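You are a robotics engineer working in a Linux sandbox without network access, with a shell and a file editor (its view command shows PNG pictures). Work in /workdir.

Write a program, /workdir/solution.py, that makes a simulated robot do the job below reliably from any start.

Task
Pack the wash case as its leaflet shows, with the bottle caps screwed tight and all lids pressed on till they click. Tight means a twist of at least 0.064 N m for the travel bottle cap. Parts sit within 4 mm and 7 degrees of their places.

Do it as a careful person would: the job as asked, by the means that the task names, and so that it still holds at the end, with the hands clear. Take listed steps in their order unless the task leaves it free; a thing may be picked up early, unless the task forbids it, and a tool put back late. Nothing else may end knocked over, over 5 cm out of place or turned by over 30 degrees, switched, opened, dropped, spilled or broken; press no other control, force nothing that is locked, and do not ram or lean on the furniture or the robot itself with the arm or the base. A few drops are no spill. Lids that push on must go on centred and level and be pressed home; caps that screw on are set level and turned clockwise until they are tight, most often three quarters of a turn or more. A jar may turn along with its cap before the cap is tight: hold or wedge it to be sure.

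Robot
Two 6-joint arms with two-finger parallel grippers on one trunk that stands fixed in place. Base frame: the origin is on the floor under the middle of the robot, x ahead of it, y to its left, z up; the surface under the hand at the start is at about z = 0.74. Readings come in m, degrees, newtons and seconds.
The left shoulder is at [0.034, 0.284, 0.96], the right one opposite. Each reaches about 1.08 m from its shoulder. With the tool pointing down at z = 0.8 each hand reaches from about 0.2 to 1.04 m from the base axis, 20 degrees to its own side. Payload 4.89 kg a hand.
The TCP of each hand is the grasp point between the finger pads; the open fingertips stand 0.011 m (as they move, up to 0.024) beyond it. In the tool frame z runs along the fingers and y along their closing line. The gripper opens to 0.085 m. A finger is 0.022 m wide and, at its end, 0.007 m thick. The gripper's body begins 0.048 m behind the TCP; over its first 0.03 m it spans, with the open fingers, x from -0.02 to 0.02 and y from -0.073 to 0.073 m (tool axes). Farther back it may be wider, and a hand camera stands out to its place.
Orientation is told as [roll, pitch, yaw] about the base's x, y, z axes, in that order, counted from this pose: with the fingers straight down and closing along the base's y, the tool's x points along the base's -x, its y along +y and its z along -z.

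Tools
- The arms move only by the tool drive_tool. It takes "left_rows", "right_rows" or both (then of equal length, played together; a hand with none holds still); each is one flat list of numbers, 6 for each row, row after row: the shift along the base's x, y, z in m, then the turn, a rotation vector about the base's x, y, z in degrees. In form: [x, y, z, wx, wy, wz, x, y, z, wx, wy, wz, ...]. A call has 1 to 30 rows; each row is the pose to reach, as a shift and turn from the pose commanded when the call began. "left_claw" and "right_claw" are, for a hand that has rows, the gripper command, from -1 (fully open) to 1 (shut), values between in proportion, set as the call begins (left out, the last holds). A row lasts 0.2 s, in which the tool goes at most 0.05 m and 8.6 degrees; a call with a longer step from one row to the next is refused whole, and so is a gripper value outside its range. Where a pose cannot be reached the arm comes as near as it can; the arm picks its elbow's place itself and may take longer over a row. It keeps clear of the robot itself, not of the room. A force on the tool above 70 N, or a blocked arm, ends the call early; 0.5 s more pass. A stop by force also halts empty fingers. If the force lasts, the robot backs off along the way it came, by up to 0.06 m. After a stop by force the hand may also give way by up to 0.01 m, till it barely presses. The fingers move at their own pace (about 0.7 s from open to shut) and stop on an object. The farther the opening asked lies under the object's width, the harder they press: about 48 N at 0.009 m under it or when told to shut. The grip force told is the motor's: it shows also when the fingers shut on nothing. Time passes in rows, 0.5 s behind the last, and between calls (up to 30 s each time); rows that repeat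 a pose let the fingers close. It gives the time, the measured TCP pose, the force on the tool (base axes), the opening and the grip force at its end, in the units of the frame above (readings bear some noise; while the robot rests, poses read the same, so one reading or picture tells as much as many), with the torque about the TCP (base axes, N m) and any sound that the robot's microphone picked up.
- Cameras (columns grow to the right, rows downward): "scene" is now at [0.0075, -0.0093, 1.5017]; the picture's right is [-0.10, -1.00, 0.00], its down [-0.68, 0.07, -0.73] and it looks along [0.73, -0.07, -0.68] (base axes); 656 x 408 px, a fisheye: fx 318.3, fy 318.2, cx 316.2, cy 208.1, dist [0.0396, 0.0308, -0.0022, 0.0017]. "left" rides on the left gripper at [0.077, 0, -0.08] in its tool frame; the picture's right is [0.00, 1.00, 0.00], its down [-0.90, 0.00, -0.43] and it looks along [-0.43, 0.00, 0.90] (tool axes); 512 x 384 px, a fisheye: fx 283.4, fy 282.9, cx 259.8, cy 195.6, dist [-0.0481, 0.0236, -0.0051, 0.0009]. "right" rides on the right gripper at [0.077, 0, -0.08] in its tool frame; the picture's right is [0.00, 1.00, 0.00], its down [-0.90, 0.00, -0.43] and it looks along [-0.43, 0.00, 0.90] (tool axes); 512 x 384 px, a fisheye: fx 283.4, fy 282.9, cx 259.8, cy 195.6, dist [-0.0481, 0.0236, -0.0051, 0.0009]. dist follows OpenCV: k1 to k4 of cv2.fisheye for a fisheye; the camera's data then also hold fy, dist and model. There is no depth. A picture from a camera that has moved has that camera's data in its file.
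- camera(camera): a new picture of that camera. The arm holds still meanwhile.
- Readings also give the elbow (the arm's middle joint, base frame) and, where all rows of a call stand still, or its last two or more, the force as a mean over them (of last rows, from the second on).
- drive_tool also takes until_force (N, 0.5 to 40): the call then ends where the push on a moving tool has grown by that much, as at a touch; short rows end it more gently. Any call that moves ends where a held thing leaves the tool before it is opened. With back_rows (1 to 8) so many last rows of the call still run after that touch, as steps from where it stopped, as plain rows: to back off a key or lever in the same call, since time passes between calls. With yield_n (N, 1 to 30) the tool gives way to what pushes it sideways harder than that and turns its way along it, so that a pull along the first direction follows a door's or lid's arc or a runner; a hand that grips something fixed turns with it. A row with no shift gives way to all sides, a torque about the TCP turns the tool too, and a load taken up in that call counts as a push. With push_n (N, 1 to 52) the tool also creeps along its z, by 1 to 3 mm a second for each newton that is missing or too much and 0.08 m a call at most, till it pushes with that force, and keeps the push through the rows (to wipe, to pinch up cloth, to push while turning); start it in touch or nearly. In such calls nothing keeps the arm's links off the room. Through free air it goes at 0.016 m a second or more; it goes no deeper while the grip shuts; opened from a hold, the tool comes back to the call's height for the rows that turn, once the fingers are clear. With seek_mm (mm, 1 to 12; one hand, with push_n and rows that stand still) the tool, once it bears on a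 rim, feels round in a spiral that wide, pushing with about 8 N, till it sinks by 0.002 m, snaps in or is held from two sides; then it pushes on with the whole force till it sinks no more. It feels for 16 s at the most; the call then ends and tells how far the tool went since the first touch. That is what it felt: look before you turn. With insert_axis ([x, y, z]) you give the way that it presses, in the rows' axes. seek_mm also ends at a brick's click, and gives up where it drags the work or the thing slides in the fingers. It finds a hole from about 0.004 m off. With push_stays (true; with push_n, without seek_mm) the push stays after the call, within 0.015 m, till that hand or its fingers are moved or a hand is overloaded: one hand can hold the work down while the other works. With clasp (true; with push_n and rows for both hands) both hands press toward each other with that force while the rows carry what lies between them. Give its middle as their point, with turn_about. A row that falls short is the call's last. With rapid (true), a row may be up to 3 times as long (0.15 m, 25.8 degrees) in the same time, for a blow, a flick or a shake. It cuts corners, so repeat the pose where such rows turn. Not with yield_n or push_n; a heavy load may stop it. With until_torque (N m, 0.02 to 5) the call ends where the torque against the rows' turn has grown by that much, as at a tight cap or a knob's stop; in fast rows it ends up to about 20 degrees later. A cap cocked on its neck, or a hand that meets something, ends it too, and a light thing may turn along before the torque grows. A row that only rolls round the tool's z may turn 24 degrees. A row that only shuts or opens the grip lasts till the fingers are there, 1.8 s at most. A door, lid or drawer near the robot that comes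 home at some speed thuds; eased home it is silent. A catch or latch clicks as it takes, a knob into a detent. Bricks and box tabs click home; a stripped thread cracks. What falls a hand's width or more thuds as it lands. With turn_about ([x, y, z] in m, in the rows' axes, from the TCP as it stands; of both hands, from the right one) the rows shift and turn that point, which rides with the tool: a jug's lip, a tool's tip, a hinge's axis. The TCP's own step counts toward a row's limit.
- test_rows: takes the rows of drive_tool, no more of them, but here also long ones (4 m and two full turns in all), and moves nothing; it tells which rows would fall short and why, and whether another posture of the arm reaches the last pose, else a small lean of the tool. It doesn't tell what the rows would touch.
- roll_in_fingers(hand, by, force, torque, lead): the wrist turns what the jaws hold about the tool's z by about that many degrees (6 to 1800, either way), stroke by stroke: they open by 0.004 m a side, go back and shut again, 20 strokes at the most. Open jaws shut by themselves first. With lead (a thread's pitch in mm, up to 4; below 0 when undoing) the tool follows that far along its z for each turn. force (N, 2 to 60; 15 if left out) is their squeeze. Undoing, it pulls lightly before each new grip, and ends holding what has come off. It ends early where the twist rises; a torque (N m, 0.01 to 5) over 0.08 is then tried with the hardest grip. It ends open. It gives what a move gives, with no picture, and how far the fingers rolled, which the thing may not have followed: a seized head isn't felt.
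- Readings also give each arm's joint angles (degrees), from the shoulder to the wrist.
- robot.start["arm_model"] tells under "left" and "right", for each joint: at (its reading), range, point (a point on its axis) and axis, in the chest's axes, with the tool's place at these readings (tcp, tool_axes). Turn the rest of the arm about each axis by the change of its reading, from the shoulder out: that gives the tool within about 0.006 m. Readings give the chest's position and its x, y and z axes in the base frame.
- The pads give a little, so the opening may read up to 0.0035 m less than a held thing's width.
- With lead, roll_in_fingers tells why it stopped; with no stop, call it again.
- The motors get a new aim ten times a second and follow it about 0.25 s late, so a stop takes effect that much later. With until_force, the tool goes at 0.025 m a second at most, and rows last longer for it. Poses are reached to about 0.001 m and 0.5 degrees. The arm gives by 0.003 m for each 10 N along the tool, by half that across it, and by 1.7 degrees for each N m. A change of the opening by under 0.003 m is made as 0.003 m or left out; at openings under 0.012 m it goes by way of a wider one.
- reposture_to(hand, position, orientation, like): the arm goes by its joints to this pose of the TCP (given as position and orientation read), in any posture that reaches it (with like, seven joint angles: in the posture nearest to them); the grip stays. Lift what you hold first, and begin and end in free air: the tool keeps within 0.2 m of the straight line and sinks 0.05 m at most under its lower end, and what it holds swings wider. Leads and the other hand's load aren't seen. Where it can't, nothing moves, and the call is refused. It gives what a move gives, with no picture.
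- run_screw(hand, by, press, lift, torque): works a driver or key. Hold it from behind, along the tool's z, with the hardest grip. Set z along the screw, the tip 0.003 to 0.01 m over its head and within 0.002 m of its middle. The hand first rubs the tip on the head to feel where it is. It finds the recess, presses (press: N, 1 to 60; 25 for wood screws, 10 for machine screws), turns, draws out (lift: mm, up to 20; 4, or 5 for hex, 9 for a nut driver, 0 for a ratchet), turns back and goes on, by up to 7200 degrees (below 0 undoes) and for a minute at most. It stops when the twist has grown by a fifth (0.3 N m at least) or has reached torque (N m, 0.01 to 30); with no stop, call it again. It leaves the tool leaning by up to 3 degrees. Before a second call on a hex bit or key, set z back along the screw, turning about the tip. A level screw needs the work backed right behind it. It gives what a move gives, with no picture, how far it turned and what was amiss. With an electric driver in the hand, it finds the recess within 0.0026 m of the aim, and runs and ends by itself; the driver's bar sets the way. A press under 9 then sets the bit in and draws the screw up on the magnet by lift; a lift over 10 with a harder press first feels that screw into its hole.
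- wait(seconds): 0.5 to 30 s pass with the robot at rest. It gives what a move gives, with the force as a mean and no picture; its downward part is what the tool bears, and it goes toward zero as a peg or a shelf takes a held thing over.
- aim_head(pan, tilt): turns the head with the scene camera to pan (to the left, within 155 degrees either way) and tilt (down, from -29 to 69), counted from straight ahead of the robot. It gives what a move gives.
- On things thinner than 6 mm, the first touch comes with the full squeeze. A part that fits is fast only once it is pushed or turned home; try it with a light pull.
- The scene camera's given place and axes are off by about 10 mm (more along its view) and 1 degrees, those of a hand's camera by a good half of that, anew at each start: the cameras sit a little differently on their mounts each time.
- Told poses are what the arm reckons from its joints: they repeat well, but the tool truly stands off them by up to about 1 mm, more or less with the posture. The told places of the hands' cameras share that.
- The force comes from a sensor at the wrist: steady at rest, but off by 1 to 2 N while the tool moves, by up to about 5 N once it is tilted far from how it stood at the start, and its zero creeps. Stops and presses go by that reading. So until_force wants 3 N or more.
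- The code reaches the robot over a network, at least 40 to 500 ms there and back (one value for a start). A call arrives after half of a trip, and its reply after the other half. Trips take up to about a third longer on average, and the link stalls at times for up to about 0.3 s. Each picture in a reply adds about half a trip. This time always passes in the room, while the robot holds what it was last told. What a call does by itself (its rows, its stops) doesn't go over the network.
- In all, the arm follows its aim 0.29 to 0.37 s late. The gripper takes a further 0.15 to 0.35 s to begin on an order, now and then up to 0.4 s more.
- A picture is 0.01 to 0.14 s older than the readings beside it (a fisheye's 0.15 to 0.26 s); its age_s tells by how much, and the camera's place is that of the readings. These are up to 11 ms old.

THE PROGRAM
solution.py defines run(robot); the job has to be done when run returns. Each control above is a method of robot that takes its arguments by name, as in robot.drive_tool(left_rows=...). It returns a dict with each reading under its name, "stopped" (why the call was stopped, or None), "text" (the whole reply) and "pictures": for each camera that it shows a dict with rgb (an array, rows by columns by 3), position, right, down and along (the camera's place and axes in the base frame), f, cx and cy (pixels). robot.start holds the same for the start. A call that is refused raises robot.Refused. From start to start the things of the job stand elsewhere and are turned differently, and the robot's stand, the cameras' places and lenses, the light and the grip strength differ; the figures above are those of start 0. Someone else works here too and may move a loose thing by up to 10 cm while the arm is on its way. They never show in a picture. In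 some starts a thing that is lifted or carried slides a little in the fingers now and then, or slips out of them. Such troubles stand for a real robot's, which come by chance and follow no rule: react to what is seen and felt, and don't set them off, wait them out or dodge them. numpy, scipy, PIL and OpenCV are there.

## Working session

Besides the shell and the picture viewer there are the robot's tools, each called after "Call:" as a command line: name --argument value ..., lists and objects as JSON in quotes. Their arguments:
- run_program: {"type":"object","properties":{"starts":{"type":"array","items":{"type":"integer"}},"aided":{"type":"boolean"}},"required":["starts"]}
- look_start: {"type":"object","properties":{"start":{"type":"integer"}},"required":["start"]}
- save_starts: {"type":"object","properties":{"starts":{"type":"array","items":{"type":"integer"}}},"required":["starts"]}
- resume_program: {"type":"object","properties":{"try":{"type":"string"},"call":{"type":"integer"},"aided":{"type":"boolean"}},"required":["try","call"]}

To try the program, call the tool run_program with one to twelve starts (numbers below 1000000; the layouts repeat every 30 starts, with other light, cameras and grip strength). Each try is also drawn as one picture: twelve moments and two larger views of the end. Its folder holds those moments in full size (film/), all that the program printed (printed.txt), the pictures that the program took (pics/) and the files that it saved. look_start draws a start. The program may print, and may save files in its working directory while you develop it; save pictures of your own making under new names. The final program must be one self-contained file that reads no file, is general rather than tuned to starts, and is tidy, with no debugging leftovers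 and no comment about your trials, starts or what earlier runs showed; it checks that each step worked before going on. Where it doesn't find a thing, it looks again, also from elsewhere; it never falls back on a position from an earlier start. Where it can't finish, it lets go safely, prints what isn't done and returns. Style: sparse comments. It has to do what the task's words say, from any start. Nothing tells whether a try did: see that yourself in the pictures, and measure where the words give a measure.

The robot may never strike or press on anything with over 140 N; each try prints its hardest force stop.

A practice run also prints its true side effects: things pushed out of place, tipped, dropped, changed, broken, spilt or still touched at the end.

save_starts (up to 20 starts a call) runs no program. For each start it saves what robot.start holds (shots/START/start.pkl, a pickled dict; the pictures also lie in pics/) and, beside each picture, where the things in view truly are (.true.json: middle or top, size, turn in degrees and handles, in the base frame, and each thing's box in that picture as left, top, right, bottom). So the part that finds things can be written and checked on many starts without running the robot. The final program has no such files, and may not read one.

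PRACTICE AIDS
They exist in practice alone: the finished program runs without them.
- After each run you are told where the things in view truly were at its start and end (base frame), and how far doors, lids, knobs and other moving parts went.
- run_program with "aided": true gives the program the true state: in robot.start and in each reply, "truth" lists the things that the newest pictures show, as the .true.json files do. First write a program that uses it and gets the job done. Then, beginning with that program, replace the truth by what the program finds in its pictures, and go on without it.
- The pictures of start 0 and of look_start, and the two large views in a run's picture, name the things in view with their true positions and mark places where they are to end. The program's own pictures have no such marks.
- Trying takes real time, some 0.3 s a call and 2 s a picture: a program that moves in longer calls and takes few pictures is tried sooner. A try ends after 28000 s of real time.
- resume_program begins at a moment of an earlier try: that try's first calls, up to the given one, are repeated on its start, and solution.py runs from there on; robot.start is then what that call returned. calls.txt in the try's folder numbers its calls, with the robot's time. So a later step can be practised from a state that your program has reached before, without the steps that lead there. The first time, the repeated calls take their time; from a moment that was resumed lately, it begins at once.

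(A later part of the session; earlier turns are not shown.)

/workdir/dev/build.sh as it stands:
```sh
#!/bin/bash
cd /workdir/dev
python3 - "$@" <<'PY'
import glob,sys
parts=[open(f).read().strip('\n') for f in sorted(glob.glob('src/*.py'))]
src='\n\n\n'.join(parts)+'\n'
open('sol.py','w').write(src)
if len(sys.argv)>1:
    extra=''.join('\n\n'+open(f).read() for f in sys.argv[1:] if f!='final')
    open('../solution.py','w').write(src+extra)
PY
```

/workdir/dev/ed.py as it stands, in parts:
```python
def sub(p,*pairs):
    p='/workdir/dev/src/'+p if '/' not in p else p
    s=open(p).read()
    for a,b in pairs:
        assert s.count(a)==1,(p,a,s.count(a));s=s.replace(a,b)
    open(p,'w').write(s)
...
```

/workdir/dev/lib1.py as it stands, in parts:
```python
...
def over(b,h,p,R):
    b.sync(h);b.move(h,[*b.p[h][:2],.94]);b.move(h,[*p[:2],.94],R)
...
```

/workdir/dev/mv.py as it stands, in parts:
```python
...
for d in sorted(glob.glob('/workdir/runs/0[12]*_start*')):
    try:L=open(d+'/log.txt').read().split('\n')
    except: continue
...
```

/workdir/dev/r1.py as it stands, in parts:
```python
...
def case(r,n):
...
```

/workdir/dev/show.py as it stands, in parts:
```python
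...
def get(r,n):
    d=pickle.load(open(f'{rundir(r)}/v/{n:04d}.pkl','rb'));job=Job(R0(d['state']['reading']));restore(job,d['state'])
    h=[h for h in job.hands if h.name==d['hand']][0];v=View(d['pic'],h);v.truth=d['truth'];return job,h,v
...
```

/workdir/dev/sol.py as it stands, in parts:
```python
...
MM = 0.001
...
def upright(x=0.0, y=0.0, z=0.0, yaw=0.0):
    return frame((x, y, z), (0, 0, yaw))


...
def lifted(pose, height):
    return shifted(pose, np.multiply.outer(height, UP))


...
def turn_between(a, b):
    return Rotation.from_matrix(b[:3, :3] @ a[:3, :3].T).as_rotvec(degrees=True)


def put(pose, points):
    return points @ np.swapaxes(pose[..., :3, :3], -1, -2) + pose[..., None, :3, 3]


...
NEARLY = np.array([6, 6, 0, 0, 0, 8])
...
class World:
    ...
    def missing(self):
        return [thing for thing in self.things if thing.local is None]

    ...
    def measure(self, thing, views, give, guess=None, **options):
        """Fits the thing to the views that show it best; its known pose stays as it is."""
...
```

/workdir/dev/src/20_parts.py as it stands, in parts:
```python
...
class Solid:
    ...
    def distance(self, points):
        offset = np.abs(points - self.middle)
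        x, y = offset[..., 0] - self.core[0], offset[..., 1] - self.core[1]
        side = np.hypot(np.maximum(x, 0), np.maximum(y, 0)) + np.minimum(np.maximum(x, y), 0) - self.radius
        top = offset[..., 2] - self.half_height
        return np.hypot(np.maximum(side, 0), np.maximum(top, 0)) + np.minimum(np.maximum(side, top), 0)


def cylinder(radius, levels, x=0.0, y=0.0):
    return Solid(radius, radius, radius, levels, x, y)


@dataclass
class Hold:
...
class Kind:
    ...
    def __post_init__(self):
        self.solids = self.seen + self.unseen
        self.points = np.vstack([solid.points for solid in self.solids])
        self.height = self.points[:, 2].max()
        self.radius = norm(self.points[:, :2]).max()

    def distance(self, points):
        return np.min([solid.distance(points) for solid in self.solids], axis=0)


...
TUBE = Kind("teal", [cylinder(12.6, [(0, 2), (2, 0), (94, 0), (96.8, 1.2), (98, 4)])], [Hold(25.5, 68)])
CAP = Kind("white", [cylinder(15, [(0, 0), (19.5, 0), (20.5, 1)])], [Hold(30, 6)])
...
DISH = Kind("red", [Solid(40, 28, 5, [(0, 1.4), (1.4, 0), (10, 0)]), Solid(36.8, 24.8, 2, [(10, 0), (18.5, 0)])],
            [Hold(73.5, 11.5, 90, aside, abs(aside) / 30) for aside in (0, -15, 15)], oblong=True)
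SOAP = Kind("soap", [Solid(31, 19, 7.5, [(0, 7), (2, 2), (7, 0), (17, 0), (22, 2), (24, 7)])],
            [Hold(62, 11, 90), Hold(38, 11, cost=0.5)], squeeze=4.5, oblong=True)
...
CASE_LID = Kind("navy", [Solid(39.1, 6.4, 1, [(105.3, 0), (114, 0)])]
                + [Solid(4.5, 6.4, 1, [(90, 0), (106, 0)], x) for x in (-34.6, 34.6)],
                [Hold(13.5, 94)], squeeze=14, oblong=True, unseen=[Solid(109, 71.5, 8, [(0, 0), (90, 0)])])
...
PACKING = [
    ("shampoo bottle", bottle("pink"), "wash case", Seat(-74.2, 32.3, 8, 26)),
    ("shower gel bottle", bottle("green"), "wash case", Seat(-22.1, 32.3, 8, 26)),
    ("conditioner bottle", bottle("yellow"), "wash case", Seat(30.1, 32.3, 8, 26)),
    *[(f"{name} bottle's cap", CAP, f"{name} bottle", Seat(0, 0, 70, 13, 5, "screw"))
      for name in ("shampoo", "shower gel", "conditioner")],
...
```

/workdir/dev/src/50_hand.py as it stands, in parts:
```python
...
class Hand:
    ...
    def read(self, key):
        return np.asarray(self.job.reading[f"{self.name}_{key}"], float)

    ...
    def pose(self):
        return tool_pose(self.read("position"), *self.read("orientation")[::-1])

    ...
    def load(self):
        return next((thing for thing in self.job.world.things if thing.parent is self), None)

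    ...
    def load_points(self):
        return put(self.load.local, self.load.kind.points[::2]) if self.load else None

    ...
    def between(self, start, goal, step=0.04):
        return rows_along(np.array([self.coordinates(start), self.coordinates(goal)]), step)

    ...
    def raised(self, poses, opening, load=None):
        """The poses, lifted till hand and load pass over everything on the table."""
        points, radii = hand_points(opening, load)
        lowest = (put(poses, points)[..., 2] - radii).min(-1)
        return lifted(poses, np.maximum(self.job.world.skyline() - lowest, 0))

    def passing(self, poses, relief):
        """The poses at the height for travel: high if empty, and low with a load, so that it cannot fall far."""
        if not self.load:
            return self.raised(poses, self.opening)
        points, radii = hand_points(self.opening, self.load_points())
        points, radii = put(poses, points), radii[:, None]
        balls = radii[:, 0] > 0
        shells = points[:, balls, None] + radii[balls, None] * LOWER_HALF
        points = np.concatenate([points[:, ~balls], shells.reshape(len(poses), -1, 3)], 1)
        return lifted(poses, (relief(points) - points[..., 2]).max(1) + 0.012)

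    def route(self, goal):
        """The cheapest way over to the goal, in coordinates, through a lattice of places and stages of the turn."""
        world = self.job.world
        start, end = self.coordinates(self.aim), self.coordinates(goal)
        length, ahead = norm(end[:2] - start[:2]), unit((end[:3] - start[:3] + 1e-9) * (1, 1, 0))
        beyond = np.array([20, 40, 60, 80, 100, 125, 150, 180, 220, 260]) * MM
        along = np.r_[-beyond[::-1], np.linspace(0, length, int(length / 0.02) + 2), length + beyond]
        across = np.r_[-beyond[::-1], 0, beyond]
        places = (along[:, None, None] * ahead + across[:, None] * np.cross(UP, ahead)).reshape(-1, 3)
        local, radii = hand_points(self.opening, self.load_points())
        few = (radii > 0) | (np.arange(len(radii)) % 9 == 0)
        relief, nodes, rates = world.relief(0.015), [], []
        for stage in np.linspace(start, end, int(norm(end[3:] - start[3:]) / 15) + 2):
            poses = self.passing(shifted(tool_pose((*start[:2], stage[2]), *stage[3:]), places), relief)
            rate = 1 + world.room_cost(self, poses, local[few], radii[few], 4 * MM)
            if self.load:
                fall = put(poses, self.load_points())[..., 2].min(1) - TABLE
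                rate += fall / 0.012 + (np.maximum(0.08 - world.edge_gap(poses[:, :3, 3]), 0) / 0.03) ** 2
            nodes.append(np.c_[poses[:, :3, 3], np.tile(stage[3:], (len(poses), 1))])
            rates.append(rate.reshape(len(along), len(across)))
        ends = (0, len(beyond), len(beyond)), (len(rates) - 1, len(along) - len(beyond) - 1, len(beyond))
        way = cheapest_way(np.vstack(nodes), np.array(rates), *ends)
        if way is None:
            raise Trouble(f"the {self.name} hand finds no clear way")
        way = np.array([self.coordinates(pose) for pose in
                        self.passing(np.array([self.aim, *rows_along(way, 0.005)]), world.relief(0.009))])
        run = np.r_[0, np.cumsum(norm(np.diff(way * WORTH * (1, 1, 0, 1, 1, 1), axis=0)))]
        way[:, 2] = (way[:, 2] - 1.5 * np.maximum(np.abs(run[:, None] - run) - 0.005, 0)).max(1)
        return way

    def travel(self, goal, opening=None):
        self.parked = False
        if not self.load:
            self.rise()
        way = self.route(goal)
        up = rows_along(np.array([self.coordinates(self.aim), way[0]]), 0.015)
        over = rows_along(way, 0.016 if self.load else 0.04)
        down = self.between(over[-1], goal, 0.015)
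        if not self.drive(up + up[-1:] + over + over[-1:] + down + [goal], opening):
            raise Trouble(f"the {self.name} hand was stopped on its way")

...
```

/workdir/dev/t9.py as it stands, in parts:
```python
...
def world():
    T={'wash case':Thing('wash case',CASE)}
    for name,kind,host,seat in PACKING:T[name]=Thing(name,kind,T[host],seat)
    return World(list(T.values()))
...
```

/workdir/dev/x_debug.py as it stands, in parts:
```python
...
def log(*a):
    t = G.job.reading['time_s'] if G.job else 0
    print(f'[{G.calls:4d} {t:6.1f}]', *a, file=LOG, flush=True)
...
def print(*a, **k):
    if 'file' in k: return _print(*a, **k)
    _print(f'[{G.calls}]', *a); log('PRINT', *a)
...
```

```bash
cd /workdir/dev; cat ed.py; cat > /tmp/e.py <<'E'
import sys; sys.path.insert(0,'/workdir/dev')
from ed import *
sub('20_parts.py',("""        return np.hypot(np.maximum(side, 0), np.maximum(top, 0)) + np.minimum(np.maximum(side, top), 0)
""","""        return np.hypot(np.maximum(side, 0), np.maximum(top, 0)) + np.minimum(np.maximum(side, top), 0)

    def skin(self):
        \"\"\"Points all over the surface, on the faces as well as at the corners.\"\"\"
        axes = [np.linspace(-half, half, int(half / 0.01) + 2) for half in (*self.core + self.radius, self.half_height)]
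        grid = self.middle + np.stack(np.meshgrid(*axes), -1).reshape(-1, 3)
        return np.vstack([self.points[::2], grid[np.abs(self.distance(grid)) < MM]])
"""),
("""        self.height = self.points[:, 2].max()
""","""        self.skin = np.vstack([solid.skin() for solid in self.solids])
        self.height = self.points[:, 2].max()
"""))
sub('50_hand.py',("put(self.load.local, self.load.kind.points[::2])","put(self.load.local, self.load.kind.skin)"),
("""        if not self.load:
            return self.raised(poses, self.opening)
        points, radii""","""        if not self.load or self.job.world.missing():
            return self.raised(poses, self.opening, self.load_points())
        points, radii"""),
("""        down = self.between(over[-1], goal, 0.015)
""","""        if self.load:
            goal = lifted(goal, max(over[-1][2, 3] - goal[2, 3], 0))
        down = self.between(over[-1], goal, 0.015)
"""))
E
python3 /tmp/e.py; ./build.sh; cat > /tmp/t.py <<'E'
import sys; sys.path.insert(0,'/workdir/dev')
from show import *
for k in [CASE_LID,DISH,SOAP,CAP,TUBE,PACKING[0][1]]:print(len(k.points),len(k.skin))
# the case through the lid
for d in sorted(glob.glob('/workdir/runs/02[0-7]_start*')):
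    r=d.split('/')[-1];L=open(d+'/log.txt').read().split('pack wash case lid')
    if len(L)<2 or '== place' not in L[1]:continue
    ns=[int(l[1:5]) for l in L[1].split('== place')[1].split('\n') if 'picture' in l][:2]
    for n in ns:
        job,h,v=get(r,n);lid=h.load
        if not lid:continue
        lid.clouds=lambda:[put(lid.pose,s.points) for s in lid.kind.seen]
        f=job.world.measure(job.case,[v],NEARLY,reach=8)
        s=f'{r} {n} {f.matched}/{f.shown} {f.share:.2f} move {np.round((f.pose[:3,3]-job.case.pose[:3,3])*1e3,1)} {turn_between(job.case.pose,f.pose)[2]:.1f}'
        for off in (.02,.04):
            g=[job.world.measure(job.case,[v],NEARLY,job.case.pose@upright(*o),reach=8,lenient=True) for o in ((off,0),(0,off),(-off,off))]
            s+=' | '+' '.join(f'{x.share:.2f}' for x in g)
        print(s)
E
python3 /tmp/t.py
```

```text
def sub(p,*pairs):
    p='/workdir/dev/src/'+p if '/' not in p else p
    s=open(p).read()
    for a,b in pairs:
        assert s.count(a)==1,(p,a,s.count(a));s=s.replace(a,b)
    open(p,'w').write(s)
def between(p,a,b,new):
    p='/workdir/dev/src/'+p if '/' not in p else p
    s=open(p).read();assert s.count(a)==1,(a,s.count(a));i=s.index(a);j=s.index(b,i+1) if b else len(s)
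    open(p,'w').write(s[:i]+new+s[j:])
320 540
200 180
240 150
120 74
200 126
240 152
020_start1 559 121/136 0.86 move [-0.5 -0.6  0. ] 0.5 | 0.49 0.28 0.14 | 0.51 0.31 0.09
020_start1 562 85/123 0.66 move [ 0.  -1.8  0. ] 0.5 | 0.39 0.26 0.13 | 0.44 0.25 0.06
020_start2 418 86/147 0.57 move [ 1.9 -0.9  0. ] -0.0 | 0.40 0.19 0.12 | 0.40 0.25 0.27
020_start2 421 86/114 0.72 move [-0.2  0.6  0. ] 0.0 | 0.42 0.28 0.24 | 0.39 0.27 0.13
020_start4 486 115/136 0.82 move [1.6 2.1 0. ] -0.2 | 0.52 0.46 0.42 | 0.52 0.19 0.25
020_start4 489 111/119 0.90 move [ 1.6 -0.8  0. ] -0.1 | 0.52 0.28 0.25 | 0.50 0.28 0.12
020_start6 495 139/143 0.94 move [-0.6 -0.8  0. ] -0.3 | 0.67 0.27 0.15 | 0.59 0.19 0.10
020_start6 498 117/136 0.83 move [-0.5 -0.7  0. ] -0.2 | 0.47 0.23 0.08 | 0.53 0.19 0.07
020_start7 418 130/137 0.92 move [-0.7 -0.2  0. ] 0.2 | 0.60 0.32 0.18 | 0.67 0.26 0.15
020_start7 421 106/132 0.77 move [-0.4  3.   0. ] -0.0 | 0.64 0.35 0.11 | 0.57 0.21 0.18
020_start8 498 127/146 0.84 move [-1.5  1.2  0. ] -0.3 | 0.62 0.29 0.10 | 0.74 0.27 0.15
020_start8 501 98/137 0.69 move [ 3.  -0.1  0. ] -0.2 | 0.61 0.27 0.18 | 0.49 0.24 0.10
022_start3 587 122/135 0.87 move [0.4 0.1 0. ] -0.3 | 0.61 0.24 0.31 | 0.56 0.23 0.16
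022_start3 590 106/126 0.81 move [-0.1  0.2  0. ] -0.3 | 0.56 0.26 0.21 | 0.45 0.30 0.07
026_start10 501 75/101 0.71 move [-0.8 -0.1  0. ] 0.1 | 0.45 0.38 0.24 | 0.56 0.14 0.11
026_start10 504 82/88 0.88 move [ 0.2 -0.2  0. ] -0.2 | 0.47 0.19 0.17 | 0.52 0.36 0.43
026_start12 475 119/131 0.88 move [-0.4 -0.3  0. ] -0.1 | 0.55 0.30 0.08 | 0.55 0.19 0.22
026_start12 478 93/133 0.67 move [-0.1  1.7  0. ] 0.0 | 0.45 0.26 0.09 | 0.50 0.43 0.44
026_start13 521 124/157 0.77 move [-0.9  2.9  0. ] -0.2 | 0.53 0.32 0.25 | 0.53 0.29 0.31
026_start13 524 101/121 0.80 move [-0.6  0.1  0. ] -0.1 | 0.40 0.30 0.25 | 0.47 0.32 0.19
026_start16 494 82/155 0.51 move [-0.1  2.6  0. ] 0.0 | 0.34 0.25 0.16 | 0.36 0.25 0.05
026_start16 497 80/136 0.57 move [-0.3 -0.1  0. ] -0.1 | 0.30 0.27 0.07 | 0.32 0.32 0.10
026_start18 487 93/153 0.59 move [-0.5  2.7  0. ] -0.2 | 0.46 0.17 0.14 | 0.38 0.19 0.21
026_start18 490 103/117 0.84 move [-0.4 -0.   0. ] -0.1 | 0.45 0.23 0.19 | 0.43 0.22 0.05
027_start19 462 47/122 0.37 move [4.3 2.2 0. ] -0.3 | 0.35 0.04 0.05 | 0.09 0.13 0.32
027_start19 469 79/152 0.50 move [-7.1  2.1  0. ] 1.0 | 0.30 0.24 0.05 | 0.28 0.38 0.12
```

```bash
cd /workdir/dev; cat > /tmp/t.py <<'E'
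import glob,re,collections
# does the last push of a successful lowering always end in a stop?
c=collections.Counter()
for d in sorted(glob.glob('/workdir/runs/02[5-6]_start*')):
    L=open(d+'/log.txt').read().split('\n')
    for a,b in zip(L,L[1:]):
        if 'LOWER' in b:
            h=float(b.split('height')[1]);name=b.split('LOWER ')[1].split(' straight')[0].split(' corner')[0]
            if h<2.2:
                c[name,'stopped' in a]+=1
                if 'stopped' not in a:print(d[-12:],a[:230],h)
print(c)
E
python3 /tmp/t.py
```

```text
/026_start10 [ 450  869.4]   r n8 d[  0.    0.  -10.5] w[-0.  0.  0.] _force=5 -> p [809.1 119.6 805.7] o [  0.   12.3 -94.8] F [-1.8  0.1  2.9] T [-0.08, -0.15, -0.03] g61.9/18  -0.7
/026_start12 [ 415  956.6]   l n8 d[  0.    0.  -10.5] w[ 0. -0.  0.] _force=5 -> p [758.5 -54.2 803.3] o [0.1 0.1 3.3] F [-1.1  0.4  4.4] T [0.05, -0.06, 0.01] g62.1/19  -0.9
/026_start14 [ 225  468.1]   l n7 d[ 0.  0. -8.] w[ 0. -0. -0.] _force=5 -> p [915.5  30.3 855.1] o [   0.2   30.2 -147.7] F [0.5 0.1 4.1] T [0.1, 0.08, 0.07] g29.6/36  -0.2
/026_start16 [ 444  870.8]   r n8 d[  0.    0.  -10.5] w[-0.  0.  0.] _force=5 -> p [763.2 -36.1 802.4] o [-0.1 -0.2 -1.8] F [-1.5 -0.3  3.6] T [-0.05, -0.04, 0.0] g62.0/22  -1.4
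/026_start17 [ 123  284.5]   l n7 d[ 0.  0. -8.] w[ 0. -0. -0.] _force=5 -> p [ 851.  -146.1  854.6] o [  0.3  30.1 109.2] F [-1.2  1.1  4.1] T [-0.16, -0.09, 0.02] g29.6/21  -0.7
/026_start17 [ 213  495.9]   l n7 d[ 0.  0. -8.] w[ 0. -0. -0.] _force=5 -> p [851.7 -49.7 855.4] o [   0.1   24.4 -161.4] F [-0.2 -2.2  1.5] T [0.29, -0.08, 0.08] g29.6/21  -2.1
/026_start18 [ 205  432.5]   l n7 d[ 0.  0. -8.] w[ 0. -0. -0.] _force=5 -> p [814.5 -30.1 852.2] o [   0.3    0.6 -111. ] F [ 0.1 -0.3  4.7] T [0.06, 0.11, 0.0] g30.1/31  -0.4
/026_start18 [ 421  872.2]   r n8 d[  0.    0.  -10.5] w[-0. -0.  0.] _force=5 -> p [750.7 -53.7 802.8] o [ 0.  -0.1 -0.6] F [-0.5 -0.2  3. ] T [-0.01, -0.06, 0.01] g61.9/19  -1.7
Counter({('shampoo bottle', True): 10, ('shower gel bottle', True): 9, ('conditioner bottle', True): 9, ("shower gel bottle's cap", True): 9, ("shampoo bottle's cap", True): 8, ('toothbrush tube', True): 8, ('day cream pot', True): 7, ('night cream pot', True): 7, ("conditioner bottle's cap", True): 6, ("day cream pot's lid", True): 6, ("night cream pot's lid", True): 5, ('soap dish', True): 5, ('soap dish lid', True): 5, ('wash case lid', True): 5, ('soap', False): 4, ("conditioner bottle's cap", False): 3, ('soap', True): 1, ("shampoo bottle's cap", False): 1})
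```

```bash
cd /workdir/dev; ./build.sh x_debug.py; python3 r1.py 026_start10 2>&1 | tail -4 | cut -c1-220
```

```text
026_start10 408 soap dish 0.1s rows 24 foot mean 26 max 63 crowd 0.0 [12 12 12 12 12 12 12 27 46 46 46 53]
026_start10 440 soap 0.2s rows 27 foot mean 25 max 57 crowd 0.0 [12 12 12 12 12 12 12 12 12 27 47 57 57 57]
026_start10 464 soap dish lid 0.6s rows 45 foot mean 22 max 67 crowd 0.0 [12 12 12 12 12 12 12 12 12 12 12 12 12 12 12 12 12 15 38 60 67 67 67]
026_start10 498 wash case lid 0.3s rows 30 foot mean 56 max 115 crowd 0.6 [ 12  12  12  12  12  12  12  28  56  82 109 115 115 115 115]
```

Call:
run_program --starts '[19]' --aided true

```text
start 19: the program ran to its end; ended at 1006 s after 486 calls; force stops 0; side effects: none; picture: runs/028_start19/film.png
truly, at the start (base frame, m): wash case middle [0.717, 0.069, 0.757], turned -52.0 degrees; shampoo bottle middle [0.819, 0.427, 0.781], turned 60.0 degrees; shower gel bottle middle [0.885, 0.076, 0.781], turned -88.0 degrees; conditioner bottle middle [0.709, 0.486, 0.781], turned 60.0 degrees; day cream pot middle [0.633, 0.478, 0.754], turned -138.0 degrees; night cream pot middle [0.615, 0.303, 0.754], turned -51.0 degrees; toothbrush tube middle [0.622, 0.376, 0.789], turned 10.0 degrees; travel soap dish middle [0.661, -0.171, 0.749], turned -81.0 degrees; guest soap middle [0.732, -0.342, 0.752], turned -17.0 degrees; travel bottle cap middle [0.724, 0.385, 0.75], turned 75.0 degrees; travel bottle cap middle [1.01, 0.45, 0.75], turned -66.0 degrees; travel bottle cap middle [0.939, 0.377, 0.75], turned -1.0 degrees; cream pot lid middle [0.72, 0.259, 0.748], turned -109.0 degrees; cream pot lid middle [0.834, 0.269, 0.748], turned 148.0 degrees; soap dish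 lid middle [0.631, -0.329, 0.751], turned 158.0 degrees; wash case lid middle [0.857, -0.19, 0.797], turned 91.0 degrees
truly, at the end (base frame, m): wash case middle [0.718, 0.067, 0.757], turned -53.0 degrees; shampoo bottle middle [0.699, 0.146, 0.789], turned 9.0 degrees; shower gel bottle middle [0.731, 0.104, 0.789], turned -113.0 degrees; conditioner bottle middle [0.762, 0.063, 0.789], turned 59.0 degrees; day cream pot middle [0.649, 0.108, 0.779], turned 17.0 degrees; night cream pot middle [0.682, 0.064, 0.779], turned 36.0 degrees; toothbrush tube middle [0.791, 0.024, 0.794], turned 87.0 degrees; travel soap dish middle [0.725, 0.006, 0.775], turned -53.0 degrees; travel bottle cap middle [0.699, 0.146, 0.828], turned -17.0 degrees; travel bottle cap middle [0.731, 0.104, 0.828], turned -20.0 degrees; travel bottle cap middle [0.762, 0.063, 0.828], turned -113.0 degrees; cream pot lid middle [0.682, 0.064, 0.795], turned -23.0 degrees; cream pot lid middle [0.649, 0.108, 0.795], turned 45.0 degrees; soap dish lid middle [0.725, 0.006, 0.789], turned -53.0 degrees; wash case lid middle [0.718, 0.067, 0.821], turned -53.0 degrees
[104] the shampoo bottle's cap has moved; trying again
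[309] the day cream pot's lid has moved; trying again
[485] The wash case is packed and shut.
time 1005.5 calls 485 cpu 36 VERDICT BAD soap:unseen caps [541, 540, 540]
```

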